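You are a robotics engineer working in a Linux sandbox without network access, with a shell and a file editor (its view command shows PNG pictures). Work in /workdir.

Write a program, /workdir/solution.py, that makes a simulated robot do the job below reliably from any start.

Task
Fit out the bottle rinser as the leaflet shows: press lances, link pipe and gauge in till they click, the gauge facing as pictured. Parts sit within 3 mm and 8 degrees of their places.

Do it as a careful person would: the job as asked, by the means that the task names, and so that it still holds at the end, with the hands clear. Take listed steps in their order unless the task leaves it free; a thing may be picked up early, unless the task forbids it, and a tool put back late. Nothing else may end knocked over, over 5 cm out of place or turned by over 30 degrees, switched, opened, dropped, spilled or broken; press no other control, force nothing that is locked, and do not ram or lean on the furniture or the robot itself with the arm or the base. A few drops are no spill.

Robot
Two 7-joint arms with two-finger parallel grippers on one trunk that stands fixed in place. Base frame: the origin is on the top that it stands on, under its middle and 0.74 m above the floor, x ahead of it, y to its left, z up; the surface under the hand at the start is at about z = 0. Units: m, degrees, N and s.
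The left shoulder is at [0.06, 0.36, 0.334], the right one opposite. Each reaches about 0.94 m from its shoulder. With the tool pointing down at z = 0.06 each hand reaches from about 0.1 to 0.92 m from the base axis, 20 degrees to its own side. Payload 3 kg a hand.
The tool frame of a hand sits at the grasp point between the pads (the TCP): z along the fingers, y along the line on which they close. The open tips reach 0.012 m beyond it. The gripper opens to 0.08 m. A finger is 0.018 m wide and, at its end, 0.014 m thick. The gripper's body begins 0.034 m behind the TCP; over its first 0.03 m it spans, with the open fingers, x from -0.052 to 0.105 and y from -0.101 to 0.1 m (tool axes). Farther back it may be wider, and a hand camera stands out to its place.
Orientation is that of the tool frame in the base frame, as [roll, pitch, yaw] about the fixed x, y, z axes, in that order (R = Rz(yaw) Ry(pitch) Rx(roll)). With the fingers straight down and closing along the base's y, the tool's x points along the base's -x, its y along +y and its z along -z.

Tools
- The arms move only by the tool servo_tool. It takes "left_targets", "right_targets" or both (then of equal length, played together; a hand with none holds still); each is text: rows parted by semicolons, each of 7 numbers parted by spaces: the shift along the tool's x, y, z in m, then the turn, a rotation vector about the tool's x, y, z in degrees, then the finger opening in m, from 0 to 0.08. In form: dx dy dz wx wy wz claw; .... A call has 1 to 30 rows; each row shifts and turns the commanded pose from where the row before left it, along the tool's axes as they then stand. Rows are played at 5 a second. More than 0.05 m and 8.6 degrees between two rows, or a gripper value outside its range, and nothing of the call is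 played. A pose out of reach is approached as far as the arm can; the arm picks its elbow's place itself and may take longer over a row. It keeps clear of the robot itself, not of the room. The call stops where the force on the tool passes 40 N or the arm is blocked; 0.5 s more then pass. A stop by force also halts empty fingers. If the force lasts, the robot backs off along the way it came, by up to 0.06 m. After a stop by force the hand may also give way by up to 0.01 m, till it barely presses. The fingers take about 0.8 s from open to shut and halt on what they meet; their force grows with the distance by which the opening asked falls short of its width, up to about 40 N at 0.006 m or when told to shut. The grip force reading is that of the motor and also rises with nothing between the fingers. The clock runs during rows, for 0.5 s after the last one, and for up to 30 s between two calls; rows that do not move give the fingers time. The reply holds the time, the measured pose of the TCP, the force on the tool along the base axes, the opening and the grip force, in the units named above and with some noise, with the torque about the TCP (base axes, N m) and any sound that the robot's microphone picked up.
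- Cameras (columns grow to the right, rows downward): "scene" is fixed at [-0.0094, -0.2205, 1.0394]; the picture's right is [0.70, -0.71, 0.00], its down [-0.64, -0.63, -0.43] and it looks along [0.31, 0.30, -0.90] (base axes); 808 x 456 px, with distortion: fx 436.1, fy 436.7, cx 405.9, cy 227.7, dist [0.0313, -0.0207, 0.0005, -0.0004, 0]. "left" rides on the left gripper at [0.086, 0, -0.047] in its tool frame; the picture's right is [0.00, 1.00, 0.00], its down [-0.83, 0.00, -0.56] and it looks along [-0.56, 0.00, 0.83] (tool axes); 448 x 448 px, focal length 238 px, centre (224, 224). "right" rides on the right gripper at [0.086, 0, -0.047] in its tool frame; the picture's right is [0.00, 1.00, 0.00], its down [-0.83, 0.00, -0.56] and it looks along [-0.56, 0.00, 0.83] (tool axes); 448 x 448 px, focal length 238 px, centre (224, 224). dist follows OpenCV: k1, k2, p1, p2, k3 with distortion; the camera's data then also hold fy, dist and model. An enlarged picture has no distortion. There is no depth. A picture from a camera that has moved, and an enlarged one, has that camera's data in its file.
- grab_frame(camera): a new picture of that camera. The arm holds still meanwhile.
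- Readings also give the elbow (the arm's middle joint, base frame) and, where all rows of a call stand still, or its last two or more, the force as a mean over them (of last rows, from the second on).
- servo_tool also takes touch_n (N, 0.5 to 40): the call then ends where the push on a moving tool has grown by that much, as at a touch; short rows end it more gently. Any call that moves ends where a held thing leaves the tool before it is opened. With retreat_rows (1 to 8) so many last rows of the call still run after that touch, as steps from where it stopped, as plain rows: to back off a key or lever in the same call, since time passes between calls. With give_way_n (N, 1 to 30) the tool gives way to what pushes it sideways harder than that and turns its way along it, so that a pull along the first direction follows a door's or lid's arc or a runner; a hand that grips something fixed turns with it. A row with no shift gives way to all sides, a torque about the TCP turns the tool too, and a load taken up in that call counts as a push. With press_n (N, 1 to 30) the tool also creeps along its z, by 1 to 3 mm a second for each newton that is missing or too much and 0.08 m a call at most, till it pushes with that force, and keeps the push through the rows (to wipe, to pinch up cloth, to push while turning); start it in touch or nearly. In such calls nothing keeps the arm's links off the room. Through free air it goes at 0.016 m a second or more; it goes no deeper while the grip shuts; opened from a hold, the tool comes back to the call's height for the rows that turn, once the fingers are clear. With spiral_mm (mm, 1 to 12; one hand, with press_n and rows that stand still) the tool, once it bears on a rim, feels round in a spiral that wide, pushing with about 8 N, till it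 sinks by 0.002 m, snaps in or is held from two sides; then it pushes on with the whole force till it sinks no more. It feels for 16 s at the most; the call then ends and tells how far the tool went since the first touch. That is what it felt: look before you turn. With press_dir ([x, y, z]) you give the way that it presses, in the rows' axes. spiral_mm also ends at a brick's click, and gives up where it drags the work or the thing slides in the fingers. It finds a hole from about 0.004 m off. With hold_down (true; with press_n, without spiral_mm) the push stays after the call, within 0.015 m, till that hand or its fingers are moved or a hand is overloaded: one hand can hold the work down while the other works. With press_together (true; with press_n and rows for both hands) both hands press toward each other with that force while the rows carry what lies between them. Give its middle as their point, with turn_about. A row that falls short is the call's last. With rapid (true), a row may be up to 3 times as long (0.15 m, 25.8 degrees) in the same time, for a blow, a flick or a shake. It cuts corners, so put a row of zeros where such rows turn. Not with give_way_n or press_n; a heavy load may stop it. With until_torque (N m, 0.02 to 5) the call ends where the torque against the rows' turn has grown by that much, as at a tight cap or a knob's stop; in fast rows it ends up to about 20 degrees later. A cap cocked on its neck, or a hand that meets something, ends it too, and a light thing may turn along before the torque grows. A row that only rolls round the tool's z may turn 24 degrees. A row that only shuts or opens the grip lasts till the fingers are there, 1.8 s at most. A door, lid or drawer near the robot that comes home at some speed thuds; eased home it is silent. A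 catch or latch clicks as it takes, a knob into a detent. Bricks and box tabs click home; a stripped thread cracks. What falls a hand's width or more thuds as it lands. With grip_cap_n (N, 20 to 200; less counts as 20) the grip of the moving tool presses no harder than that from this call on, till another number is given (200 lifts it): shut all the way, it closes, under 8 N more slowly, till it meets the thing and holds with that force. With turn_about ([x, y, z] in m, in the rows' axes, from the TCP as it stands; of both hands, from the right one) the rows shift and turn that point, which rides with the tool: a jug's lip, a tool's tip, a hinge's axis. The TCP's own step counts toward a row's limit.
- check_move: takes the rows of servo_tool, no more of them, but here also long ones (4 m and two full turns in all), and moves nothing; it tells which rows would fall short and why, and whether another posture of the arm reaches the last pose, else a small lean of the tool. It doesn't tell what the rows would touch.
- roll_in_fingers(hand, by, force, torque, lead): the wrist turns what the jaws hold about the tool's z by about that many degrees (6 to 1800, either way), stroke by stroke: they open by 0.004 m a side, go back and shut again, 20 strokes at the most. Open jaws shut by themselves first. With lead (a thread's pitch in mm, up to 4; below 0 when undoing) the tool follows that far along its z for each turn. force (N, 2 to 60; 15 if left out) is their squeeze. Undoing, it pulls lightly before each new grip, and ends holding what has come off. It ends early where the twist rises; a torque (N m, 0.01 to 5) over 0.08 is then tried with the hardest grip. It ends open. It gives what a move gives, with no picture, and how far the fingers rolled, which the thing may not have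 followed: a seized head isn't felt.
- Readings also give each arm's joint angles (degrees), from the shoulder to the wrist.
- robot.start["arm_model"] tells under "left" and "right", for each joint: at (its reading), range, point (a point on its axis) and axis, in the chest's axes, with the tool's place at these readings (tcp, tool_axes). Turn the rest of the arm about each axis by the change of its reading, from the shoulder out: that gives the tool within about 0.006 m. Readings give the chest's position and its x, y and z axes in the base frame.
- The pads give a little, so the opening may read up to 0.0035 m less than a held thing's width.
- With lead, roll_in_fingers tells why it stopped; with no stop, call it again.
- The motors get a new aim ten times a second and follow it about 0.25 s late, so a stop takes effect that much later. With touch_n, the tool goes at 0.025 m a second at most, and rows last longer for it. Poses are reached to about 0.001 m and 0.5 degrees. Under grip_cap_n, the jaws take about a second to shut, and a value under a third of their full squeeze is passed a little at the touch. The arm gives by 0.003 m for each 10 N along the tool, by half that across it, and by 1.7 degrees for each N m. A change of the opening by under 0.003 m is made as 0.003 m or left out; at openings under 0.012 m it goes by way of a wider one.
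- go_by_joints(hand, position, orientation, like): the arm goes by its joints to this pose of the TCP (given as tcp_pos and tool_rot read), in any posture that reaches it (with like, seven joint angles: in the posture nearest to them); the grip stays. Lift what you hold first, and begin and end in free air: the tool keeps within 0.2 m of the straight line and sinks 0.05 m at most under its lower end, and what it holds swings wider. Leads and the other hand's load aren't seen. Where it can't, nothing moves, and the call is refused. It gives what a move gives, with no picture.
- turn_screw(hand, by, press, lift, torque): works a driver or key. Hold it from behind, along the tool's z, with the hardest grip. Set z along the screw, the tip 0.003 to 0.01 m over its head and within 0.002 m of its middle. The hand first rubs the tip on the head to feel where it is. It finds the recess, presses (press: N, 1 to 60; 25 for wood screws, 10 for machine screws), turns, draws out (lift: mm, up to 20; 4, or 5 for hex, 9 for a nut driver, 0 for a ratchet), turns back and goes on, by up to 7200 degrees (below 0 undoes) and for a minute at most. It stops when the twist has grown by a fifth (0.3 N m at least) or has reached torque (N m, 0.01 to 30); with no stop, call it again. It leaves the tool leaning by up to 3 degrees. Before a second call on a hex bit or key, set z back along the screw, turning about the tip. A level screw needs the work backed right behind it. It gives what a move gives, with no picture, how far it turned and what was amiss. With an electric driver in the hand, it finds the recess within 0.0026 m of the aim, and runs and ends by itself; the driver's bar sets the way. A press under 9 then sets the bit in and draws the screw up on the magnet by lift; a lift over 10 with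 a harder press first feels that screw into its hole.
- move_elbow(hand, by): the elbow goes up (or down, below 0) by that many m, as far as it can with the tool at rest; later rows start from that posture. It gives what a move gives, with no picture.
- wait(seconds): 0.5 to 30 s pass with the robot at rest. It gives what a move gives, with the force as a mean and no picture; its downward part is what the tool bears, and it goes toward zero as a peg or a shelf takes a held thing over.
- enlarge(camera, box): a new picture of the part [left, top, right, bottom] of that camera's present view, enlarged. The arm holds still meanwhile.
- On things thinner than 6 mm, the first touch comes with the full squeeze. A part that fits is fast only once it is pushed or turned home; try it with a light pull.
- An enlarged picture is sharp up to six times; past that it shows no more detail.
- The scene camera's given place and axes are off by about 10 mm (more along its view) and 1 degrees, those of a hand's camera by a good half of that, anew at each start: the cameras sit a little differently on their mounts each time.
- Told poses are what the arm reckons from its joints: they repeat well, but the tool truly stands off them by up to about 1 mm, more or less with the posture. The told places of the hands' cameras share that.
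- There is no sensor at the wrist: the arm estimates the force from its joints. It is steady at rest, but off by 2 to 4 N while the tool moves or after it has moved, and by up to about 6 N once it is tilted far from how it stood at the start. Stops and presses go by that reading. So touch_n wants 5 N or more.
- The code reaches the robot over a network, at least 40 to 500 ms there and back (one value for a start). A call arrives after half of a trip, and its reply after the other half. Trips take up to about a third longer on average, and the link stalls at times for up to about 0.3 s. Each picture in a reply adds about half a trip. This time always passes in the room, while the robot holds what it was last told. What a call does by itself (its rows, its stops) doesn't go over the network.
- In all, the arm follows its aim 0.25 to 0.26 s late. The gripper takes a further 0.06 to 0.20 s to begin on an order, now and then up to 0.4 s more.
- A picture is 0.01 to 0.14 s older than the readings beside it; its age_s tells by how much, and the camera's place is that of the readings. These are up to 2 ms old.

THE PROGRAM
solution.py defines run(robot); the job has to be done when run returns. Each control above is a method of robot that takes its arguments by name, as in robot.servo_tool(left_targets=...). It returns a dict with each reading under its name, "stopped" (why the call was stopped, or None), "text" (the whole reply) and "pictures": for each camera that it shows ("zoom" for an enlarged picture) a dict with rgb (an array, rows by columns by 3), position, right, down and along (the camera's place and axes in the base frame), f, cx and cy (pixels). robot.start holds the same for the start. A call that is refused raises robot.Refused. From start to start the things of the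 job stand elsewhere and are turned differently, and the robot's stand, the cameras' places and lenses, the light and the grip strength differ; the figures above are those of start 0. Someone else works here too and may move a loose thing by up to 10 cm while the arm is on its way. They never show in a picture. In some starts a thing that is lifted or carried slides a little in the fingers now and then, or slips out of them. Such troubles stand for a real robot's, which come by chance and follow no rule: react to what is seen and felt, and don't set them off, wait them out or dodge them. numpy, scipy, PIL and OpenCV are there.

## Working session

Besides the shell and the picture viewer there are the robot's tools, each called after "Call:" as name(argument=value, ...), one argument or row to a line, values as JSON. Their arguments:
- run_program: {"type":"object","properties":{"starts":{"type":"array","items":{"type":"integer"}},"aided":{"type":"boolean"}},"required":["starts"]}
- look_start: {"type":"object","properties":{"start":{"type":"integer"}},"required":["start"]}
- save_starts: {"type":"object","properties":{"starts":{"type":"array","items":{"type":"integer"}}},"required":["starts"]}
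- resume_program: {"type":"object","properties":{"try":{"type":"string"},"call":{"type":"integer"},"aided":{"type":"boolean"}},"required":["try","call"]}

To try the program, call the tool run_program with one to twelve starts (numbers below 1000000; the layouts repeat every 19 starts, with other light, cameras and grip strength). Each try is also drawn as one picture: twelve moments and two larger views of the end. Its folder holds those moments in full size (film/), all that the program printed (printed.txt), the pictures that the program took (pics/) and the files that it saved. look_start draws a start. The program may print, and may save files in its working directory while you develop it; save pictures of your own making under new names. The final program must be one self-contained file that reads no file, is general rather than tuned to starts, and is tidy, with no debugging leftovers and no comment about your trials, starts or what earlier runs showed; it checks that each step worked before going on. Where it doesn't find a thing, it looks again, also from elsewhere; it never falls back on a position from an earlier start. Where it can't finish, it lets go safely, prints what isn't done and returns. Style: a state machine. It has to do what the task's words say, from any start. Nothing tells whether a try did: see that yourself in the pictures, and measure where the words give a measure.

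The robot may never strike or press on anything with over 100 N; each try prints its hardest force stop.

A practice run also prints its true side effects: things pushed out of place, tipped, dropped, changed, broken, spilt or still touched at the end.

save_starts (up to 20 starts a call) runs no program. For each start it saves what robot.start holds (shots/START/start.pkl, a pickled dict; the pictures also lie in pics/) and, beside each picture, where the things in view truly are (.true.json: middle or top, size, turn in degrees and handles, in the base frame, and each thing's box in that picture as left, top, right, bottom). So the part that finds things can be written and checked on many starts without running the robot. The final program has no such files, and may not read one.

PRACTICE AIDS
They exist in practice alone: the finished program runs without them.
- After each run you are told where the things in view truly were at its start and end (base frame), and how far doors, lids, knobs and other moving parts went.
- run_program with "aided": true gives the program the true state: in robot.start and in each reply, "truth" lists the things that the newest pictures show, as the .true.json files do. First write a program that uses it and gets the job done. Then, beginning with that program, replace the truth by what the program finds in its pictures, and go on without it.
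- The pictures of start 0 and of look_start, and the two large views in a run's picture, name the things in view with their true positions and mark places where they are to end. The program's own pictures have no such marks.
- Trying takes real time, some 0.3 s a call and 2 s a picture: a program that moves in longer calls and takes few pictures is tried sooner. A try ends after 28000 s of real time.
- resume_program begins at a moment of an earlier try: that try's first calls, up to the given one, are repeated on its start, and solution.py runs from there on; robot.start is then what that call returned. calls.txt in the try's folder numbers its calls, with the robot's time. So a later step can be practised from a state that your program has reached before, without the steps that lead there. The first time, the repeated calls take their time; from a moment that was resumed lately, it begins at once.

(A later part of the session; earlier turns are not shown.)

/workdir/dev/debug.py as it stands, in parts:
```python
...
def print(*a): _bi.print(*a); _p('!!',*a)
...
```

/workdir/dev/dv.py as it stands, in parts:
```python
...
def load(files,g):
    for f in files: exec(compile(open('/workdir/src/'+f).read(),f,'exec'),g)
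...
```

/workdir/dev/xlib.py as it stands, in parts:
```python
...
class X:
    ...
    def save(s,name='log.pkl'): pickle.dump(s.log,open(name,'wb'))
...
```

```bash
cd /workdir; cat src/b_shapes.py src/c_vision.py
```

```text
# ---------------------------------------------------------------- solids (sizes given in mm)

class Turned:
    """A solid of revolution. The profile lists (radius, height, colour of the next face)
    outward along the bottom, up the side and inward along the top."""
    CELL = 0.25 * MM

    def __init__(self, profile, at=(0, 0, 0), axis=EZ):
        self.rz = np.array([p[:2] for p in profile], float) * MM
        self.colours = [p[2] for p in profile]
        self.frame = pose(axes(axis, EX), np.array(at) * MM)
        self.edges = np.roll(self.rz, -1, 0) - self.rz
        self.normals = unit(self.edges[:, ::-1] * [1, -1])
        self.low = self.rz[:, 1].min() - 4 * MM
        size = ((self.rz.max(0) + 4 * MM - [0, self.low]) / self.CELL).astype(int)
        mask = np.zeros(size[::-1], np.uint8)
        corners = np.round((self.rz - [0, self.low]) / self.CELL * 16).astype(np.int32)
        cv2.fillPoly(mask, [corners], 1, shift=4)
        inner, outer = (cv2.distanceTransform(m, cv2.DIST_L2, 5) for m in (mask, 1 - mask))
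        self.field = (outer - np.maximum(inner - 1, 0)) * self.CELL

    def distance(self, points):
        q = local(self.frame, points)
        r, z = np.hypot(q[..., 0], q[..., 1]) / self.CELL, (q[..., 2] - self.low) / self.CELL
        i, j = np.clip(z, 0, self.field.shape[0] - 1), np.minimum(r, self.field.shape[1] - 1)
        return self.field[(i + .5).astype(int), (j + .5).astype(int)] + np.hypot(z - i, r - j) * self.CELL

    def faces(self):
        return [k for k in range(len(self.rz)) if self.rz[k, 0] + self.edges[k, 0] / 2 > 0]

    def surface(self, step):
        """Points, normals and colours all over the solid."""
        out = []
        for k in self.faces():
            n = max(1, round(np.linalg.norm(self.edges[k]) / step))
            for r, z in self.rz[k] + np.outer((np.arange(n) + .5) / n, self.edges[k]):
                ring = circle(max(6, round(2 * np.pi * r / step)))
                out.append((place(self.frame, ring * r + z * EZ),
                            (ring * self.normals[k, 0] + self.normals[k, 1] * EZ) @ self.frame[:3, :3].T,
                            [self.colours[k]] * len(ring)))
        return out

    def outline(self, eye, step):
        """Points of the edges seen from eye: place, tangent, outward normal, colour inside."""
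        eye = local(self.frame, eye)
        out = []
        for k, (r, z) in enumerate(self.rz):
            if r == 0 or not (self.colours[k] and self.colours[k - 1]):
                continue
            ring = circle(max(10, round(2 * np.pi * r / step)))
            points = ring * r + z * EZ
            before, after = (ring * n[0] + n[1] * EZ for n in self.normals[[k - 1, k]])
            sees_before, sees_after = (np.sum(n * (eye - points), 1) > 0 for n in (before, after))
            bend = self.edges[k - 1, 0] * self.edges[k, 1] - self.edges[k - 1, 1] * self.edges[k, 0]
            rim = (sees_before != sees_after) & (bend > 0)
            marked = self.colours[k] != self.colours[k - 1]
            crease = sees_before & sees_after & (marked or self.normals[k - 1] @ self.normals[k] < 0.2)
            colour = np.where(crease, "", np.where(sees_before, self.colours[k - 1], self.colours[k]))
            keep = rim | crease
            out.append((points[keep], np.cross(EZ, ring[keep]), (before + after)[keep], colour[keep]))
        for k in self.faces():
            (nr, nz), (r, z) = self.normals[k], self.rz[k]
            n = round(np.linalg.norm(self.edges[k]) / step)
            if nr < 0.1 or n == 0 or not self.colours[k]:
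                continue
            cosine = (nr * r + nz * (z - eye[2])) / (nr * np.hypot(*eye[:2]) + 1e-12)
            for side in (-1, 1) if abs(cosine) < 0.98 else ():
                a = np.arctan2(eye[1], eye[0]) + side * np.arccos(cosine)
                plane = np.array([[np.cos(a), np.sin(a), 0], EZ])
                points = (self.rz[k] + np.outer((np.arange(n) + .5) / n, self.edges[k])) @ plane
                out.append((points, np.tile(unit(self.edges[k]) @ plane, (n, 1)),
                            np.tile(self.normals[k] @ plane, (n, 1)), [self.colours[k]] * n))
        R = self.frame[:3, :3]
        return [(place(self.frame, p), t @ R.T, n @ R.T, c) for p, t, n, c in out]


class Tube:
    """A bent pipe along a path."""

    def __init__(self, path, radius, colour):
        self.path, self.radius, self.colour = np.array(path, float) * MM, radius * MM, colour

    def distance(self, points):
        best = np.inf
        for a, b in zip(self.path, self.path[1:]):
            share = np.clip((points - a) @ (b - a) / (np.sum((b - a) ** 2) + 1e-12), 0, 1)
            best = np.minimum(best, np.linalg.norm(points - a - share[..., None] * (b - a), axis=-1))
        return best - self.radius

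    def spine(self, step):
        run = np.r_[0, np.cumsum(np.linalg.norm(np.diff(self.path, axis=0), axis=1))]
        n = round(run[-1] / step)
        at = (np.arange(n) + .5) / n * run[-1]
        back, middle, ahead = (np.column_stack([np.interp(at + d, run, c) for c in self.path.T])
                               for d in (-MM, 0, MM))
        return middle, unit(ahead - back)

    def surface(self, step):
        middle, along = self.spine(step)
        first = unit(np.cross(along, EY))
        normals = [c * first + s * np.cross(along, first)
                   for c, s, _ in circle(max(6, round(2 * np.pi * self.radius / step)))]
        return [(middle + self.radius * n, n, [self.colour] * len(n)) for n in normals]

    def outline(self, eye, step):
        middle, along = self.spine(step)
        toward = (eye - middle) - np.sum((eye - middle) * along, 1)[:, None] * along
        cosine = np.minimum(self.radius / np.linalg.norm(toward, axis=1), 1)[:, None]
        sideways = np.sqrt(1 - cosine ** 2) * np.cross(along, unit(toward))
        normals = [cosine * unit(toward) + side * sideways for side in (-1, 1)]
        return [(middle + self.radius * n, along, n, [self.colour] * len(n)) for n in normals]


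class Block:
    """A box. The upper edges of one that has a colour are used for fitting."""

    def __init__(self, x, y, z, colour=""):
        spans = np.array([x, y, z], float) * MM
        self.middle, self.half, self.colour = spans.mean(1), np.ptp(spans, axis=1) / 2, colour

    def distance(self, points):
        q = np.abs(points - self.middle) - self.half
        return np.linalg.norm(np.maximum(q, 0), axis=-1) + np.minimum(q.max(-1), 0)

    def surface(self, step):
        grid = np.array(list(itertools.product(
            *(np.linspace(-1, 1, int(np.ceil(2 * h / step)) + 1) for h in self.half))))
        grid = grid[np.abs(grid).max(1) == 1]
        flat = np.sum(np.abs(grid) == 1, 1) == 1
        return [(self.middle + grid * self.half, unit(np.trunc(grid)), np.where(flat, self.colour, ""))]

    def outline(self, eye, step):
        out = []
        for way, side in itertools.product((0, 1), (-1, 1)) if self.colour else ():
            along, outward = np.eye(3)[way], side * np.eye(3)[1 - way]
            run = np.arange(2 * MM - self.half[way], self.half[way] - 2 * MM, step)
            points = self.middle + (outward + EZ) * self.half + np.outer(run, along)
            out.append((points, *(np.tile(v, (len(run), 1)) for v in (along, outward + EZ)), [""] * len(run)))
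        return out


def circle(n):
    a = np.arange(n) * 2 * np.pi / n
    return np.column_stack([np.cos(a), np.sin(a), np.zeros(n)])


def joined(pieces):
    return [np.concatenate(column) for column in zip(*pieces)]


class Shape:
    """A union of solids."""

    def __init__(self, *solids, step=3 * MM):
        self.solids = solids
        points, normals, colours = joined([p for s in solids for p in s.surface(step)])
        outer = self.distance(points) > -0.5 * MM
        self.points, self.normals, self.colours = points[outer], normals[outer], colours[outer]
        self.palette = np.unique(self.colours)
        self.middle = (self.points.min(0) + self.points.max(0)) / 2
        self.radius = np.linalg.norm(self.points - self.middle, axis=1).max() + step / 2

    def distance(self, points):
        return np.min([s.distance(points) for s in self.solids], axis=0)

    def hides(self, points, eye, grown=-0.3 * MM):
        """Which of the points lie behind this shape as seen from eye."""
        way = unit(eye - points)
        nearest = np.sum((self.middle - points) * way, 1)
        at = np.maximum(nearest - self.radius, MM)
        end = np.minimum(nearest + self.radius, np.linalg.norm(eye - points, axis=1))
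        passes = np.linalg.norm(points + nearest[:, None] * way - self.middle, axis=1) < self.radius
        hidden, open_rays = np.zeros(len(points), bool), np.flatnonzero(passes & (at < end))
        while len(open_rays):
            gap = self.distance(points[open_rays] + at[open_rays, None] * way[open_rays]) - grown
            hidden[open_rays[gap < 0]] = True
            at[open_rays] += np.maximum(gap, 1.5 * MM)
            open_rays = open_rays[(gap >= 0) & (at[open_rays] < end[open_rays])]
        return hidden

    def outline(self, eye, step):
        columns = joined([p for s in self.solids for p in s.outline(eye, step)])
        seen = ~self.hides(columns[0], eye) & (self.distance(columns[0]) > -0.3 * MM)
        return [c[seen] for c in columns]


def gaps(shape, poses, obstacles, enough):
    """For each pose of the shape, the least distance to the obstacles, up to enough."""
    poses = np.array(poses)
    least = np.full(len(poses), float(enough))
    for other, M in obstacles:
        probe, solid, relative = shape, other, inverse(M) @ poses
        if other.radius < shape.radius:
            probe, solid, relative = other, shape, inverse(relative)
        bound = solid.distance(relative[:, :3] @ np.r_[probe.middle, 1]) - probe.radius
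        for k in np.flatnonzero((bound < least) & (least > 0)):
            least[k] = min(least[k], solid.distance(place(relative[k], probe.points)).min())
    return least

# ---------------------------------------------------------------- pictures

class View:
    """A picture of a hand camera. Its place follows the camera's present calibration.

    What is worked out from the pixels takes much room, so it is kept for the last few views only."""
    BINS = 8

    def __init__(self, picture, tool, mount, blockers=()):
        self.f, self.centre = picture["f"], np.array([picture["cx"], picture["cy"]]) - 0.5
        self.rgb, self.tool, self.mount, self.blockers = picture["rgb"], tool, mount, list(blockers)

    @property
    @functools.lru_cache(2)
    def image(self):
        return cv2.GaussianBlur(self.rgb.astype(np.float32), (0, 0), 0.7)

    @property
    @functools.lru_cache(2)
    def tints(self):
        return tints(self.image)

    @property
    def camera(self):
        return self.tool @ self.mount

    def project(self, points):
        q = local(self.camera, points)
        depth = np.maximum(q[..., 2], MM)
        return q[..., :2] / depth[..., None] * self.f + self.centre, depth

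    def within(self, pixels, margin=2):
        return np.all((pixels > margin) & (pixels < np.array(self.rgb.shape[1::-1]) - 1 - margin), -1)

    def shows(self, points, others=()):
        """Which points are in the picture and not behind a hand or one of the other things."""
        seen = self.within(self.project(points)[0])
        for shape, M, grown in self.blockers + [(s, M, -0.3 * MM) for s, M in others]:
            seen[seen] = ~shape.hides(local(M, points[seen]), local(M, self.camera[:3, 3]), grown)
        return seen

    def edges_of(self, shape, M, step, others=()):
        """The shape's visible edges: points (its frame), pixels, outward normals, colours."""
        points, tangents, normals, colours = shape.outline(local(M, self.camera[:3, 3]), step)
        pixels = self.project(place(M, points))[0]
        along, out = (self.project(place(M, points + 0.1 * MM * d))[0] - pixels for d in (tangents, normals))
        across = unit(along[:, ::-1] * [1, -1])
        across *= np.where(np.sum(across * out, 1) < 0, -1, 1)[:, None]
        seen = self.shows(place(M, points), others)
        return points[seen], pixels[seen], across[seen], colours[seen]

    def faces_of(self, shape, M):
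        """For each colour, pixels of the shape's faces that are turned to the camera."""
        facing = np.sum(shape.normals * unit(local(M, self.camera[:3, 3]) - shape.points), 1) > 0.5
        points = {colour: shape.points[facing & (shape.colours == colour)] for colour in shape.palette}
        return {colour: self.project(place(M, p[::len(p) // 40 + 1]))[0] for colour, p in points.items() if len(p)}

    @functools.lru_cache(8)
    def response(self, spread):
        """For each direction, how clearly an edge of that direction passes within spread pixels."""
        gx, gy = (cv2.Sobel(np.log(self.image + 25), cv2.CV_32F, *d) / 8 for d in ((1, 0), (0, 1)))
        xx, xy, yy = (np.sum(a * b, 2) for a, b in ((gx, gx), (gx, gy), (gy, gy)))
        strength, way = np.sqrt(xx + yy), 0.5 * np.arctan2(2 * xy, xx - yy)
        clear = strength ** 2 / (strength ** 2 + max(0.03, 3 * np.median(strength)) ** 2)
        clear *= strength / (cv2.dilate(strength, np.ones((3, 3))) + 1e-6)
        disc = cv2.getStructuringElement(cv2.MORPH_ELLIPSE, (2 * spread + 1,) * 2)
        ways = np.pi * np.arange(self.BINS, dtype=np.float32) / self.BINS
        return np.array([cv2.dilate(clear * np.cos(way - w) ** 12, disc) for w in ways], np.float16)

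    def nearest_edges(self, pixels, across, colours, reach):
        """Offsets (pixels) along the normals to the likeliest edges, and how clear those are."""
        pace = max(0.5, reach / 16)
        offsets = np.arange(-np.ceil(reach / pace) - 5, np.ceil(reach / pace) + 6) * pace
        line = pixels[:, None] + offsets[:, None] * across[:, None]
        along = (across[:, ::-1] * [1, -1])[:, None] * 1.5

        def sample(image):
            return sum(cv2.remap(image, (line + k * along).astype(np.float32), None, cv2.INTER_LINEAR,
                                 borderMode=cv2.BORDER_REPLICATE) for k in (-1, 0, 1)) / 3

        profile = sample(self.image)
        slope = np.linalg.norm(gaussian_filter1d(profile, max(1, 0.7 / pace), axis=1, order=1), axis=2) / pace
        clear = slope / (slope + 0.03 * (profile.mean(2) + 25))
        merit = clear * np.exp(-0.5 * (offsets / reach) ** 2)
        for colour in VIVID:
            rows = colours == colour
            if rows.any():
                tint, k = sample(self.tints[colour])[rows], max(1, round(2 / pace))
                merit[rows] *= 0.4 + 0.6 * np.clip(np.roll(tint, k, 1) - np.roll(tint, -k, 1), -0.5, 1)
        peaks = (slope >= np.roll(slope, 1, 1)) & (slope > np.roll(slope, -1, 1)) & (np.abs(offsets) <= reach)
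        best, rows = np.argmax(merit * peaks, 1).clip(1, len(offsets) - 2), np.arange(len(pixels))
        a, b, c = (slope[rows, best + k] for k in (-1, 0, 1))
        found = offsets[best] + pace * np.clip(0.5 * (a - c) / (a - 2 * b + c - 1e-9), -0.5, 0.5)
        return found, peaks[rows, best] * np.clip((clear[rows, best] - 0.25) / 0.45, 0, 1)


VIVID = ("red", "blue", "brass")


def tints(image):
    """For each colour of the parts, how well each pixel fits it, from 0 to 1."""
    r, g, b = cv2.split(image + 6)
    top, low = np.maximum(np.maximum(r, g), b), np.minimum(np.minimum(r, g), b)

    def ramp(v, zero, one):
        return np.clip((v - zero) / (one - zero), 0, 1).astype(np.float32)

    teal = ramp(1 - r / np.minimum(g, b), 0.12, 0.25) * ramp(b / g, 1.45, 1.25) * ramp(b / g, 0.6, 0.75)
    plain = ramp(1 - low / top, 0.55, 0.35) * (1 - teal)
    level = low / (np.median(g[teal > 0.5]) if np.mean(teal > 0.5) > 0.05 else 100)
    return {"red": ramp(1 - np.maximum(g, b) / r, 0.35, 0.55) * ramp((g - b) / r, 0.25, 0.15),
            "blue": ramp(b / g, 1.25, 1.5) * ramp(1 - r / b, 0.35, 0.5),
            "brass": ramp(1 - b / np.minimum(r, g), 0.3, 0.5) * ramp(g / r, 0.4, 0.55),
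            "teal": teal, "white": plain,
            "black": plain * ramp(level, 1.3, 0.9), "dial": plain * ramp(level, 0.7, 1.1)}


def agreement(view, shape, M, shifts, spread, others=()):
    """How well the edges and colours of the view fit the shape at M moved by each of the shifts."""
    anchor = place(M, shape.middle)
    centre, depth = view.project(anchor)
    moves = view.project(anchor + shifts)[0] - centre

    def mean_of(images, layers, pixels):
        at = np.round(pixels + moves[:, None]).astype(int)
        inside = view.within(at, 0)
        at *= inside[..., None]
        return np.mean(images[layers, at[..., 1], at[..., 0]] * inside, 1, dtype=np.float32)

    _, pixels, across, _ = view.edges_of(shape, M, min(shape.radius / 12, 6 * MM), others)
    if len(pixels) < 15:
        return np.zeros(len(shifts))
    bins = np.round(np.arctan2(across[:, 1], across[:, 0]) / np.pi * view.BINS).astype(int) % view.BINS
    edges = mean_of(view.response(int(np.clip(round(spread * view.f / depth), 1, 8))), bins, pixels)
    colours = [mean_of(view.tints[colour][None], 0, pixels)
               for colour, pixels in view.faces_of(shape, M).items() if colour in view.tints]
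    return edges * (0.4 + 0.6 * np.mean(colours, 0)) if colours else edges


def fit(shape, M, views, reaches, others=(), prior=None):
    """Moves the shape till its edges lie on those of the views, looking for them within the reaches (mm).

    Each view may slide a little, as the place of its camera isn't exact. prior is (expected pose,
    frame, tolerances of the six freedoms in that frame). Gives the pose and a score from 0 to 1."""
    slides, met = np.zeros((len(views), 2)), 0.0
    for reach in np.array(reaches) * MM:
        matches, play = [], []
        for k, view in enumerate(views):
            scale = view.f / view.project(place(M, shape.middle))[1]
            play += [0.2 * MM * scale + 0.0015 * view.f] * 2
            points, pixels, across, colours = view.edges_of(shape, M, max(MM, 3 / scale, reach / 2), others)
            if len(points) > 5:
                pixels, span = pixels + slides[k], max(2.0, reach * scale)
                found, clear = view.nearest_edges(pixels, across, colours, span)
                matches.append((k, points, pixels + found[:, None] * across, across, clear, span,
                                max(1.0, 0.3 * MM * scale)))
        if not matches:
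            return M, 0.0
        for squeeze in (1.0, 0.7, 0.5, 0.4):
            frame, hits = prior[1] if prior else pose(p=place(M, shape.middle)), []
            stiffness = np.diag(1 / np.r_[tolerances([10] * 3, [17] * 3), play] ** 2)
            pull = np.r_[np.zeros(6), -slides.ravel() / np.square(play)]
            for k, points, targets, across, clear, span, noise in matches:
                view, world = views[k], place(M, points)
                pixels, depth = view.project(world)
                miss = np.sum((targets - pixels - slides[k]) * across, 1)
                push = np.column_stack([across * view.f, -np.sum(across * (pixels - view.centre), 1)])
                push = push / depth[:, None] @ view.camera[:3, :3].T @ frame[:3, :3]
                J = np.hstack([push, np.cross(local(frame, world), push), np.kron(np.eye(len(views))[k], across)])
                weight = clear * np.clip(1 - (miss / max(1.3 * span * squeeze, 1.5)) ** 2, 0, 1) ** 2
                weight /= max(noise, span / 3) ** 2 * 4
                stiffness += J.T @ (J * weight[:, None])
                pull += J.T @ (miss * weight)
                hits.append((np.abs(miss) < 1.5 * noise) * np.minimum(2 * clear, 1))
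            if prior:
                stiffness[:6, :6] += np.diag(1 / np.square(prior[2]))
                pull[:6] += twist(inverse(frame) @ prior[0] @ inverse(M) @ frame) / np.square(prior[2])
            move = np.linalg.solve(stiffness, pull)
            M = frame @ small(move[:6]) @ inverse(frame) @ M
            slides += move[6:].reshape(-1, 2)
            met = np.concatenate(hits).mean()
    near = grid(*[(-1, 0, 1)] * 3)
    return M, np.sqrt(met * np.mean([agreement(view, shape, M, near, 0.5 * MM, others).max() for view in views]))


def tolerances(millimetres, degrees):
    return np.r_[np.array(millimetres) * MM, np.radians(degrees)]


def grid(x, y, z=(0,)):
    """All shifts with these parts, given in mm."""
    return np.array(list(itertools.product(x, y, z))) * MM
```

Call:
run_program(
  starts=[200,201,202,203,204,205,206,207,208,209],
  aided=false,
)

```text
start 200: the program ran to its end; ended at 514 s after 298 calls; force stops 0; side effects: none; picture: runs/029_start200/film.png
truly, at the start (base frame, m): neck cup middle [0.436, -0.17, 0.03], turned -90.0 degrees; neck cup middle [0.34, -0.313, 0.02], turned -175.0 degrees; neck cup middle [0.233, -0.213, 0.03], turned -6.0 degrees; spray lance middle [0.426, 0.175, 0.059], turned -90.0 degrees; spray lance middle [0.356, 0.23, 0.059], turned -90.0 degrees; spray lance middle [0.286, 0.175, 0.059], turned -90.0 degrees; link pipe middle [0.266, -0.087, 0.019], turned 35.0 degrees; rinser gauge middle [0.275, 0.056, 0.021], turned -10.0 degrees; rinser leaflet middle [0.618, 0.009, 0.133], turned -94.0 degrees; rinser pan middle [0.381, 0.006, 0.032], turned -90.0 degrees; teal work board middle [0.351, 0.0, 0.013], turned -90.0 degrees
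truly, at the end (base frame, m): neck cup middle [0.407, -0.078, 0.09], turned -74.0 degrees; neck cup middle [0.407, 0.078, 0.09], turned -135.0 degrees; neck cup middle [0.407, 0.001, 0.09], turned 37.0 degrees; spray lance middle [0.407, -0.078, 0.085], turned -119.0 degrees; spray lance middle [0.407, 0.078, 0.085], turned -106.0 degrees; spray lance middle [0.407, 0.0, 0.085], turned -121.0 degrees; link pipe middle [0.345, 0.0, 0.064], turned -90.0 degrees; rinser gauge middle [0.345, 0.078, 0.074], turned -90.0 degrees
The rinser is fitted out.

start 201: the program ran to its end; ended at 548 s after 338 calls; force stops 0; side effects: none; picture: runs/029_start201/film.png
truly, at the start (base frame, m): neck cup middle [0.336, -0.17, 0.03], turned -90.0 degrees; neck cup middle [0.228, -0.262, 0.03], turned -70.0 degrees; neck cup middle [0.135, -0.15, 0.03], turned 16.0 degrees; spray lance middle [0.326, 0.175, 0.059], turned -90.0 degrees; spray lance middle [0.256, 0.23, 0.059], turned -90.0 degrees; spray lance middle [0.186, 0.175, 0.059], turned -90.0 degrees; link pipe middle [0.12, -0.226, 0.015], turned -24.0 degrees; rinser gauge middle [0.125, 0.146, 0.021], turned -57.0 degrees; rinser leaflet middle [0.516, -0.056, 0.133], turned -88.0 degrees; rinser pan middle [0.281, 0.006, 0.032], turned -90.0 degrees
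truly, at the end (base frame, m): neck cup middle [0.307, -0.079, 0.09], turned -98.0 degrees; neck cup middle [0.307, 0.078, 0.09], turned -45.0 degrees; neck cup middle [0.306, 0.0, 0.09], turned 58.0 degrees; spray lance middle [0.307, -0.001, 0.085], turned -105.0 degrees; spray lance middle [0.307, 0.077, 0.085], turned -107.0 degrees; spray lance middle [0.306, -0.079, 0.085], turned -134.0 degrees; link pipe middle [0.245, -0.001, 0.064], turned -90.0 degrees; rinser gauge middle [0.245, 0.078, 0.074], turned -90.0 degrees
present: go_by_joints was refused: it found no way there; nothing moved
The rinser is fitted out.

start 202: the program ran to its end; ended at 489 s after 332 calls; force stops 0; side effects: none; picture: runs/029_start202/film.png
truly, at the start (base frame, m): neck cup middle [0.436, -0.17, 0.03], turned -90.0 degrees; neck cup middle [0.449, -0.244, 0.03], turned 143.0 degrees; neck cup middle [0.276, -0.249, 0.03], turned 179.0 degrees; spray lance middle [0.426, 0.175, 0.059], turned -90.0 degrees; spray lance middle [0.356, 0.23, 0.059], turned -90.0 degrees; spray lance middle [0.286, 0.175, 0.059], turned -90.0 degrees; link pipe middle [0.249, 0.113, 0.019], turned 163.0 degrees; rinser gauge middle [0.217, 0.012, 0.021], turned -166.0 degrees; rinser leaflet middle [0.633, 0.002, 0.133], turned -90.0 degrees; rinser pan middle [0.381, 0.006, 0.032], turned -90.0 degrees; teal work board middle [0.351, 0.0, 0.013], turned -90.0 degrees
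truly, at the end (base frame, m): neck cup middle [0.408, -0.078, 0.09], turned -75.0 degrees; neck cup middle [0.407, 0.0, 0.09], turned 176.0 degrees; neck cup middle [0.407, 0.079, 0.09], turned -150.0 degrees; spray lance middle [0.407, -0.078, 0.085], turned -120.0 degrees; spray lance middle [0.407, 0.078, 0.085], turned -108.0 degrees; spray lance middle [0.407, 0.0, 0.085], turned -121.0 degrees; link pipe middle [0.345, 0.0, 0.064], turned -90.0 degrees; rinser gauge middle [0.345, 0.078, 0.074], turned -90.0 degrees
pick_up: the link pipe isn't where it was
The rinser is fitted out.

start 203: the program ran to its end; ended at 594 s after 369 calls; force stops 0; side effects: none; picture: runs/029_start203/film.png
truly, at the start (base frame, m): neck cup middle [0.436, -0.17, 0.03], turned -90.0 degrees; neck cup middle [0.337, -0.323, 0.02], turned 37.0 degrees; neck cup middle [0.219, -0.228, 0.03], turned -134.0 degrees; spray lance middle [0.426, 0.175, 0.059], turned -90.0 degrees; spray lance middle [0.356, 0.23, 0.059], turned -90.0 degrees; spray lance middle [0.286, 0.175, 0.059], turned -90.0 degrees; link pipe middle [0.249, -0.117, 0.019], turned -15.0 degrees; rinser gauge middle [0.237, 0.259, 0.021], turned 126.0 degrees; rinser leaflet middle [0.624, 0.024, 0.133], turned -91.0 degrees; rinser pan middle [0.381, 0.006, 0.032], turned -90.0 degrees; teal work board middle [0.351, 0.0, 0.013], turned -90.0 degrees
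truly, at the end (base frame, m): neck cup middle [0.407, -0.077, 0.09], turned -83.0 degrees; neck cup middle [0.408, 0.001, 0.09], turned 37.0 degrees; neck cup middle [0.408, 0.078, 0.09], turned 96.0 degrees; spray lance middle [0.407, -0.078, 0.085], turned -117.0 degrees; spray lance middle [0.407, 0.078, 0.085], turned -108.0 degrees; spray lance middle [0.407, 0.0, 0.085], turned -121.0 degrees; link pipe middle [0.345, 0.0, 0.064], turned -90.0 degrees; rinser gauge middle [0.345, 0.078, 0.074], turned -90.0 degrees
pick_up: the left arm stopped in row 4 (left hand): the held thing left the tool; the commanded pose is now the measured one
pick_up: the right arm stopped in row 4 (right hand): the held thing left the tool; the commanded pose is now the measured one
The rinser is fitted out.

start 204: the program ran to its end; ended at 473 s after 300 calls; force stops 0; side effects: none; picture: runs/029_start204/film.png
truly, at the start (base frame, m): neck cup middle [0.436, -0.17, 0.03], turned -90.0 degrees; neck cup middle [0.356, -0.302, 0.02], turned 179.0 degrees; neck cup middle [0.252, -0.236, 0.03], turned 32.0 degrees; spray lance middle [0.426, 0.175, 0.059], turned -90.0 degrees; spray lance middle [0.356, 0.23, 0.059], turned -90.0 degrees; spray lance middle [0.286, 0.175, 0.059], turned -90.0 degrees; link pipe middle [0.246, 0.019, 0.019], turned -167.0 degrees; rinser gauge middle [0.243, 0.115, 0.021], turned -100.0 degrees; rinser leaflet middle [0.616, -0.041, 0.133], turned -87.0 degrees; rinser pan middle [0.381, 0.005, 0.032], turned -90.0 degrees; teal work board middle [0.351, 0.0, 0.013], turned -90.0 degrees
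truly, at the end (base frame, m): neck cup middle [0.407, -0.078, 0.09], turned -52.0 degrees; neck cup middle [0.407, 0.078, 0.09], turned -142.0 degrees; neck cup middle [0.407, 0.001, 0.09], turned 70.0 degrees; spray lance middle [0.407, -0.078, 0.085], turned -118.0 degrees; spray lance middle [0.407, 0.078, 0.085], turned -108.0 degrees; spray lance middle [0.407, 0.0, 0.085], turned -122.0 degrees; link pipe middle [0.345, 0.0, 0.064], turned -90.0 degrees; rinser gauge middle [0.345, 0.078, 0.074], turned -90.0 degrees
The rinser is fitted out.

start 205: the program ran to its end; ended at 605 s after 344 calls; force stops 0; side effects: none; picture: runs/029_start205/film.png
truly, at the start (base frame, m): neck cup middle [0.429, -0.195, 0.03], turned 20.0 degrees; neck cup middle [0.358, -0.32, 0.018], turned -29.0 degrees; neck cup middle [0.234, -0.122, 0.03], turned -107.0 degrees; spray lance middle [0.426, 0.175, 0.059], turned -90.0 degrees; spray lance middle [0.356, 0.23, 0.059], turned -90.0 degrees; spray lance middle [0.286, 0.175, 0.059], turned -90.0 degrees; link pipe middle [0.229, -0.214, 0.019], turned 97.0 degrees; rinser gauge middle [0.308, 0.243, 0.021], turned -127.0 degrees; rinser leaflet middle [0.613, -0.012, 0.133], turned -88.0 degrees; rinser pan middle [0.381, 0.005, 0.032], turned -90.0 degrees; teal work board middle [0.351, 0.0, 0.013], turned -90.0 degrees
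truly, at the end (base frame, m): neck cup middle [0.407, -0.079, 0.09], turned 34.0 degrees; neck cup middle [0.407, 0.078, 0.09], turned 105.0 degrees; neck cup middle [0.407, -0.001, 0.09], turned -80.0 degrees; spray lance middle [0.407, -0.078, 0.085], turned -119.0 degrees; spray lance middle [0.407, 0.078, 0.085], turned -104.0 degrees; spray lance middle [0.407, 0.0, 0.085], turned -121.0 degrees; link pipe middle [0.345, -0.001, 0.064], turned -90.0 degrees; rinser gauge middle [0.345, 0.078, 0.074], turned -90.0 degrees
pick_up: the gauge isn't where it was
The rinser is fitted out.

start 206: the program ran to its end; ended at 511 s after 309 calls; force stops 0; side effects: none; picture: runs/029_start206/film.png
truly, at the start (base frame, m): neck cup middle [0.47, -0.206, 0.03], turned 148.0 degrees; neck cup middle [0.408, -0.29, 0.02], turned 157.0 degrees; neck cup middle [0.223, -0.224, 0.03], turned -14.0 degrees; spray lance middle [0.426, 0.175, 0.059], turned -90.0 degrees; spray lance middle [0.356, 0.23, 0.059], turned -90.0 degrees; spray lance middle [0.286, 0.175, 0.059], turned -90.0 degrees; link pipe middle [0.241, -0.034, 0.019], turned -25.0 degrees; rinser gauge middle [0.278, 0.114, 0.021], turned 154.0 degrees; rinser leaflet middle [0.625, -0.019, 0.133], turned -92.0 degrees; rinser pan middle [0.381, 0.006, 0.032], turned -90.0 degrees; teal work board middle [0.351, 0.0, 0.013], turned -90.0 degrees
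truly, at the end (base frame, m): neck cup middle [0.407, -0.078, 0.09], turned 172.0 degrees; neck cup middle [0.408, 0.0, 0.09], turned -157.0 degrees; neck cup middle [0.408, 0.078, 0.09], turned 39.0 degrees; spray lance middle [0.407, -0.078, 0.085], turned -119.0 degrees; spray lance middle [0.407, 0.078, 0.085], turned -107.0 degrees; spray lance middle [0.407, 0.0, 0.085], turned -120.0 degrees; link pipe middle [0.345, -0.001, 0.064], turned -90.0 degrees; rinser gauge middle [0.345, 0.078, 0.074], turned -89.0 degrees
The rinser is fitted out.

start 207: the program ran to its end; ended at 484 s after 302 calls; force stops 0; side effects: none; picture: runs/029_start207/film.png
truly, at the start (base frame, m): neck cup middle [0.436, -0.17, 0.03], turned -90.0 degrees; neck cup middle [0.454, -0.259, 0.03], turned 30.0 degrees; neck cup middle [0.235, -0.159, 0.03], turned -177.0 degrees; spray lance middle [0.426, 0.175, 0.059], turned -90.0 degrees; spray lance middle [0.356, 0.23, 0.059], turned -90.0 degrees; spray lance middle [0.286, 0.175, 0.059], turned -90.0 degrees; link pipe middle [0.281, -0.039, 0.019], turned 74.0 degrees; rinser gauge middle [0.224, 0.202, 0.021], turned -122.0 degrees; rinser leaflet middle [0.628, -0.015, 0.133], turned -91.0 degrees; rinser pan middle [0.381, 0.005, 0.032], turned -90.0 degrees; teal work board middle [0.351, 0.0, 0.013], turned -90.0 degrees
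truly, at the end (base frame, m): neck cup middle [0.408, 0.0, 0.09], turned -72.0 degrees; neck cup middle [0.408, -0.078, 0.09], turned 63.0 degrees; neck cup middle [0.407, 0.078, 0.09], turned -129.0 degrees; spray lance middle [0.407, -0.078, 0.085], turned -120.0 degrees; spray lance middle [0.407, 0.078, 0.085], turned -110.0 degrees; spray lance middle [0.407, 0.0, 0.085], turned -113.0 degrees; link pipe middle [0.345, 0.0, 0.064], turned -90.0 degrees; rinser gauge middle [0.345, 0.078, 0.074], turned -90.0 degrees
The rinser is fitted out.

start 208: the program ran to its end; ended at 536 s after 305 calls; force stops 0; side effects: none; picture: runs/029_start208/film.png
truly, at the start (base frame, m): neck cup middle [0.328, -0.174, 0.03], turned -39.0 degrees; neck cup middle [0.304, -0.278, 0.03], turned 28.0 degrees; neck cup middle [0.23, -0.17, 0.03], turned -90.0 degrees; spray lance middle [0.376, 0.175, 0.059], turned -90.0 degrees; spray lance middle [0.306, 0.23, 0.059], turned -90.0 degrees; spray lance middle [0.236, 0.175, 0.059], turned -90.0 degrees; link pipe middle [0.158, 0.011, 0.018], turned -89.0 degrees; rinser gauge middle [0.225, -0.235, 0.021], turned 42.0 degrees; rinser leaflet middle [0.572, -0.027, 0.133], turned -92.0 degrees; rinser pan middle [0.331, 0.005, 0.032], turned -90.0 degrees; teal work board middle [0.301, 0.0, 0.013], turned -90.0 degrees
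truly, at the end (base frame, m): neck cup middle [0.357, -0.079, 0.09], turned -30.0 degrees; neck cup middle [0.357, 0.078, 0.09], turned 73.0 degrees; neck cup middle [0.357, -0.001, 0.09], turned -59.0 degrees; spray lance middle [0.357, -0.078, 0.085], turned -136.0 degrees; spray lance middle [0.357, 0.078, 0.085], turned -104.0 degrees; spray lance middle [0.357, 0.0, 0.085], turned -125.0 degrees; link pipe middle [0.295, 0.0, 0.064], turned 90.0 degrees; rinser gauge middle [0.295, 0.078, 0.074], turned -89.0 degrees
The rinser is fitted out.

start 209: the program ran to its end; ended at 611 s after 333 calls; force stops 0; side effects: none; picture: runs/029_start209/film.png
truly, at the start (base frame, m): neck cup middle [0.3, -0.185, 0.03], turned 23.0 degrees; neck cup middle [0.337, -0.271, 0.03], turned 125.0 degrees; neck cup middle [0.164, -0.087, 0.03], turned -149.0 degrees; spray lance middle [0.376, 0.175, 0.059], turned -90.0 degrees; spray lance middle [0.306, 0.23, 0.059], turned -90.0 degrees; spray lance middle [0.236, 0.175, 0.059], turned -90.0 degrees; link pipe middle [0.156, 0.016, 0.017], turned -96.0 degrees; rinser gauge middle [0.212, 0.109, 0.021], turned 132.0 degrees; rinser leaflet middle [0.571, 0.013, 0.133], turned -92.0 degrees; rinser pan middle [0.331, 0.005, 0.032], turned -90.0 degrees; teal work board middle [0.301, 0.0, 0.013], turned -90.0 degrees
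truly, at the end (base frame, m): neck cup middle [0.358, 0.0, 0.09], turned 40.0 degrees; neck cup middle [0.357, 0.079, 0.09], turned 137.0 degrees; neck cup middle [0.357, -0.078, 0.09], turned -131.0 degrees; spray lance middle [0.357, -0.078, 0.085], turned -134.0 degrees; spray lance middle [0.357, 0.078, 0.085], turned -103.0 degrees; spray lance middle [0.357, 0.0, 0.085], turned -120.0 degrees; link pipe middle [0.295, 0.0, 0.064], turned -90.0 degrees; rinser gauge middle [0.295, 0.078, 0.074], turned -90.0 degrees
pick_up: the left hand touched something on its way to the neck cup
The rinser is fitted out.
```

View /workdir/runs/029_start209/film.png

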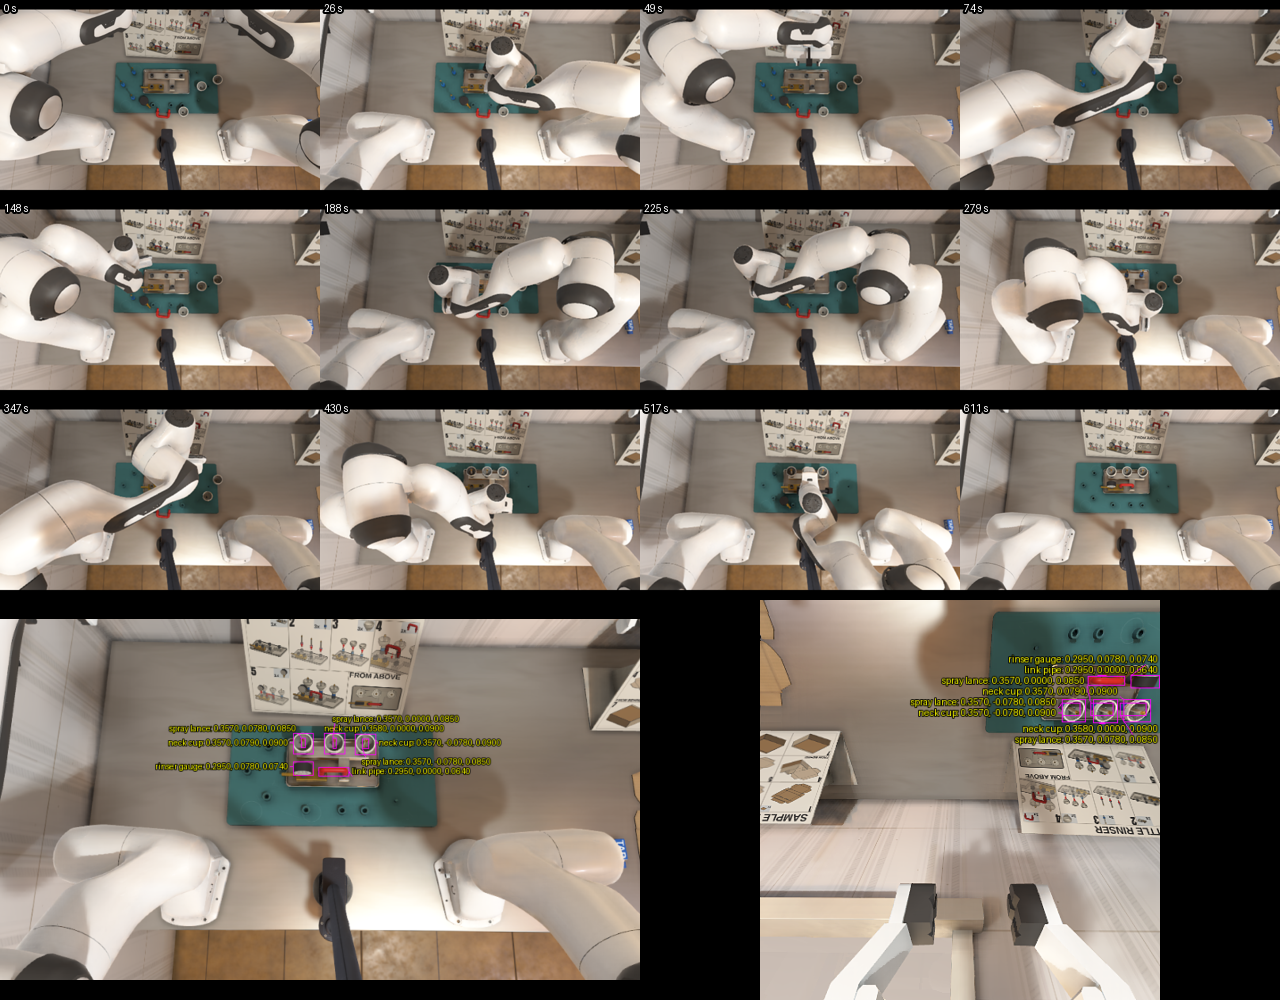

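```bash
cd /workdir; cat runs/029_start209/printed.txt; awk '{printf "%s:%s:%s ", $1,$2,substr($4,1,5)} END {print ""}' runs/029_start209/calls.txt | cut -c2200-4600; ls runs/029_start209/film
```

```text
pick_up: the left hand touched something on its way to the neck cup
The rinser is fitted out.
4:enlar 149:271.2:servo 150:275.0:servo 151:276.4:servo 152:278.6:servo 153:280.3:servo 154:280.6:enlar 155:281.4:check 156:281.9:check 157:285.1:servo 158:285.4:enlar 159:286.1:enlar 160:287.9:servo 161:292.7:servo 162:294.1:servo 163:295.7:servo 164:296.0:enlar 165:302.1:servo 166:302.4:check 167:302.8:check 168:304.8:servo 169:305.1:enlar 170:306.9:servo 171:308.3:servo 172:311.7:servo 173:312.9:servo 174:314.2:servo 175:315.6:servo 176:316.8:servo 177:318.0:servo 178:318.4:check 179:323.0:servo 180:323.4:check 181:326.6:servo 182:326.9:grab_ 183:327.4:check 184:329.6:servo 185:329.9:grab_ 186:337.5:check 187:337.8:enlar 188:338.3:check 189:340.5:servo 190:340.8:enlar 191:347.0:servo 192:347.3:check 193:347.6:check 194:350.5:servo 195:350.8:enlar 196:352.5:servo 197:356.3:servo 198:358.5:servo 199:360.1:servo 200:360.4:enlar 201:361.3:check 202:361.8:check 203:365.2:servo 204:365.7:enlar 205:366.3:enlar 206:368.1:servo 207:369.6:servo 208:374.3:servo 209:375.7:servo 210:377.4:servo 211:377.6:enlar 212:382.1:servo 213:382.4:check 214:382.9:check 215:386.5:servo 216:386.8:enlar 217:388.6:servo 218:390.0:servo 219:393.8:servo 220:395.2:servo 221:396.6:servo 222:398.8:servo 223:400.4:servo 224:400.7:enlar 225:401.5:check 226:402.1:check 227:405.9:servo 228:406.2:enlar 229:406.8:enlar 230:408.7:servo 231:410.1:servo 232:415.0:servo 233:416.4:servo 234:418.0:servo 235:418.3:enlar 236:423.6:servo 237:423.9:check 238:424.5:check 239:430.3:servo 240:430.6:enlar 241:432.6:servo 242:434.0:servo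 243:437.8:servo 244:439.2:servo 245:440.8:servo 246:441.1:enlar 247:443.4:servo 248:443.9:check 249:444.4:check 250:448.8:servo 251:449.2:check 252:449.6:check 253:456.0:servo 254:456.3:enlar 255:457.1:enlar 256:459.0:servo 257:460.4:servo 258:464.2:servo 259:465.6:servo 260:467.0:servo 261:468.4:servo 262:469.9:servo 263:471.5:servo 264:471.9:check 265:475.9:servo 266:477.4:go_by 267:477.7:enlar 268:478.6:check 269:479.2:check 270:486.0:servo 271:489.8:servo 272:490.1:enlar 273:490.9:enlar 274:492.8:servo 275:495.2:servo 276:498.1:servo 277:499.9:servo 278:501.5:servo 279:501.8:enlar 280:517.1:check 281:521.1:servo 282:522.6:go_by 283:524.1:go_by 284:525.7:servo 285:526.1:check 286:526.7:check 287:530.9:servo 288:531.2:enlar 289:533.0:servo 290:537.2:servo 291:538.6:servo 292:540.5:servo 293:542.1:servo 294:542.4:enlar 295:544.5:servo 296:545.1:check 297:545.5:check 298:550.1
00_0s.png
01_26s.png
02_49s.png
03_74s.png
04_148s.png
05_188s.png
06_225s.png
07_279s.png
08_347s.png
09_430s.png
10_517s.png
11_611s.png
```

```bash
cd /workdir; python - <<'E'
from PIL import Image, ImageDraw
import json
fs=['169_zoom','182_left','187_zoom','195_zoom']
S=Image.new('RGB',(1600,400))
for k,f in enumerate(fs):
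    im=Image.open(f'runs/029_start209/pics/{f}.png').convert('RGB').resize((400,400)); ImageDraw.Draw(im).text((4,4),f,fill='yellow'); S.paste(im,(400*k,0))
    j=json.load(open(f'runs/029_start209/pics/{f}.json')); print(f,j.get('position'),j.get('along'))
S.save('pics/b.png')
E
```

```text
Traceback (most recent call last):
  File "<stdin>", line 6, in <module>
FileNotFoundError: [Errno 2] No such file or directory: 'runs/029_start209/pics/169_zoom.png'
```

View /workdir/pics/b.png

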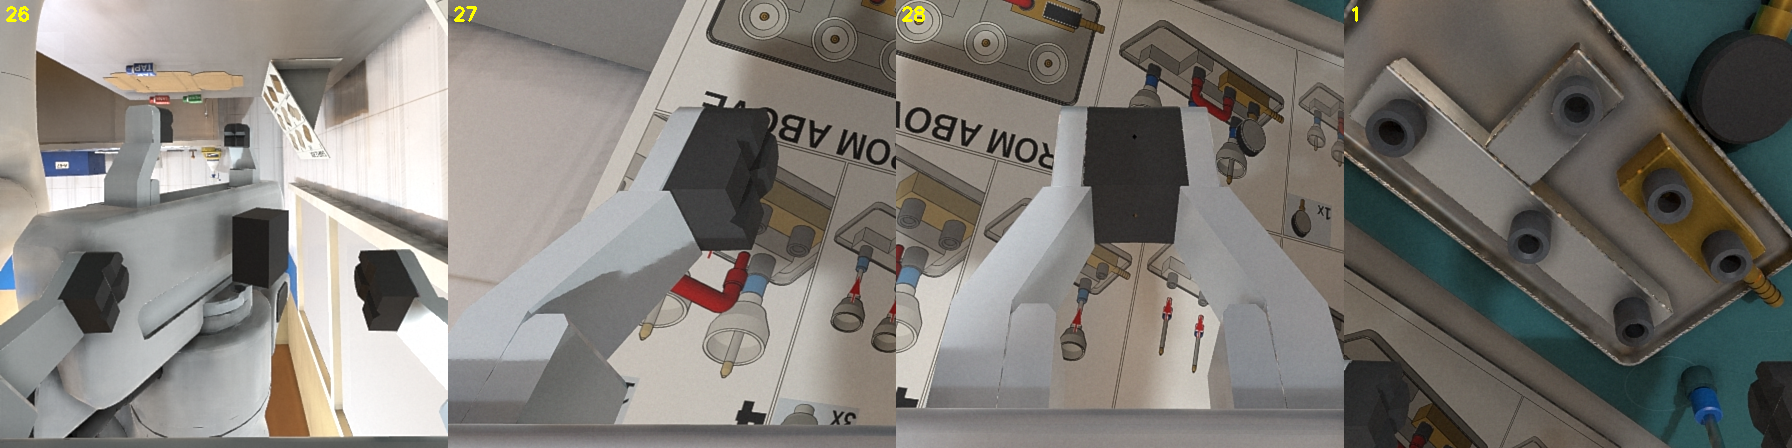

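```bash
cd /workdir; ls runs/029_start209/pics | grep png | tr '\n' ' '; sed -n 165,196p runs/029_start209/calls.txt
```

```text
000_left.png 000_right.png 000_scene.png 008_right.png 009_zoom.png 013_zoom.png 017_zoom.png 020_zoom.png 024_zoom.png 029_zoom.png 037_zoom.png 040_zoom.png 044_zoom.png 048_zoom.png 052_zoom.png 055_left.png 059_left.png 062_zoom.png 063_zoom.png 064_zoom.png 065_zoom.png 066_zoom.png 067_zoom.png 068_zoom.png 069_zoom.png 073_zoom.png 074_zoom.png 075_zoom.png 076_zoom.png 077_zoom.png 078_zoom.png 079_zoom.png 080_zoom.png 086_zoom.png 095_zoom.png 100_zoom.png 101_zoom.png 110_zoom.png 119_zoom.png 127_zoom.png 131_zoom.png 132_zoom.png 140_zoom.png 146_zoom.png 152_zoom.png 157_zoom.png 158_zoom.png 165_zoom.png 173_zoom.png 180_zoom.png 184_zoom.png 185_zoom.png 191_zoom.png 196_zoom.png 210_left.png 214_left.png 216_zoom.png 219_zoom.png 225_zoom.png 230_zoom.png 235_zoom.png 236_zoom.png 242_zoom.png 248_zoom.png 256_zoom.png 260_zoom.png 261_zoom.png 268_zoom.png 274_zoom.png 280_zoom.png 289_zoom.png 290_zoom.png 302_zoom.png 308_zoom.png 309_zoom.png 315_zoom.png 325_zoom.png 331_zoom.png 340_zoom.png 341_zoom.png 353_zoom.png 357_zoom.png 358_zoom.png 364_zoom.png 367_zoom.png 165 302.1 s servo_tool
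166 302.4 s check_move
167 302.8 s check_move
168 304.8 s servo_tool
169 305.1 s enlarge
170 306.9 s servo_tool
171 308.3 s servo_tool
172 311.7 s servo_tool
173 312.9 s servo_tool
174 314.2 s servo_tool
175 315.6 s servo_tool
176 316.8 s servo_tool
177 318.0 s servo_tool
178 318.4 s check_move
179 323.0 s servo_tool
180 323.4 s check_move
181 326.6 s servo_tool
182 326.9 s grab_frame
183 327.4 s check_move
184 329.6 s servo_tool
185 329.9 s grab_frame
186 337.5 s check_move
187 337.8 s enlarge
188 338.3 s check_move
189 340.5 s servo_tool
190 340.8 s enlarge
191 347.0 s servo_tool
192 347.3 s check_move
193 347.6 s check_move
194 350.5 s servo_tool
195 350.8 s enlarge
196 352.5 s servo_tool
```

```bash
cd /workdir; python - <<'E'
from PIL import Image, ImageDraw
import json
fs=['196_zoom','210_left','216_zoom','225_zoom']
S=Image.new('RGB',(1600,400))
for k,f in enumerate(fs):
    im=Image.open(f'runs/029_start209/pics/{f}.png').convert('RGB').resize((400,400)); ImageDraw.Draw(im).text((4,4),f,fill='yellow'); S.paste(im,(400*k,0))
    j=json.load(open(f'runs/029_start209/pics/{f}.json')); print(f,{k:v for k,v in j.items() if k in('position','along','f','cx','cy')})
S.save('pics/b.png')
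E
```

```text
196_zoom {'position': [0.291, -0.1016, 0.1478], 'along': [0.0703, -0.5573, -0.8273], 'f': 812.6, 'cx': 253.1, 'cy': 201.8}
210_left {'position': [0.1834, -0.0037, 0.4114], 'along': [0.4216, 0.0028, -0.9068], 'f': 237.6, 'cx': 224.0, 'cy': 224.0}
216_zoom {'position': [0.4021, -0.0054, 0.413], 'along': [0.0036, 0.0025, -1.0], 'f': 1282.5, 'cx': 912.2, 'cy': 723.3}
225_zoom {'position': [0.1879, -0.1549, 0.1491], 'along': [0.3979, -0.4, -0.8256], 'f': 812.6, 'cx': 247.9, 'cy': 205.2}
```

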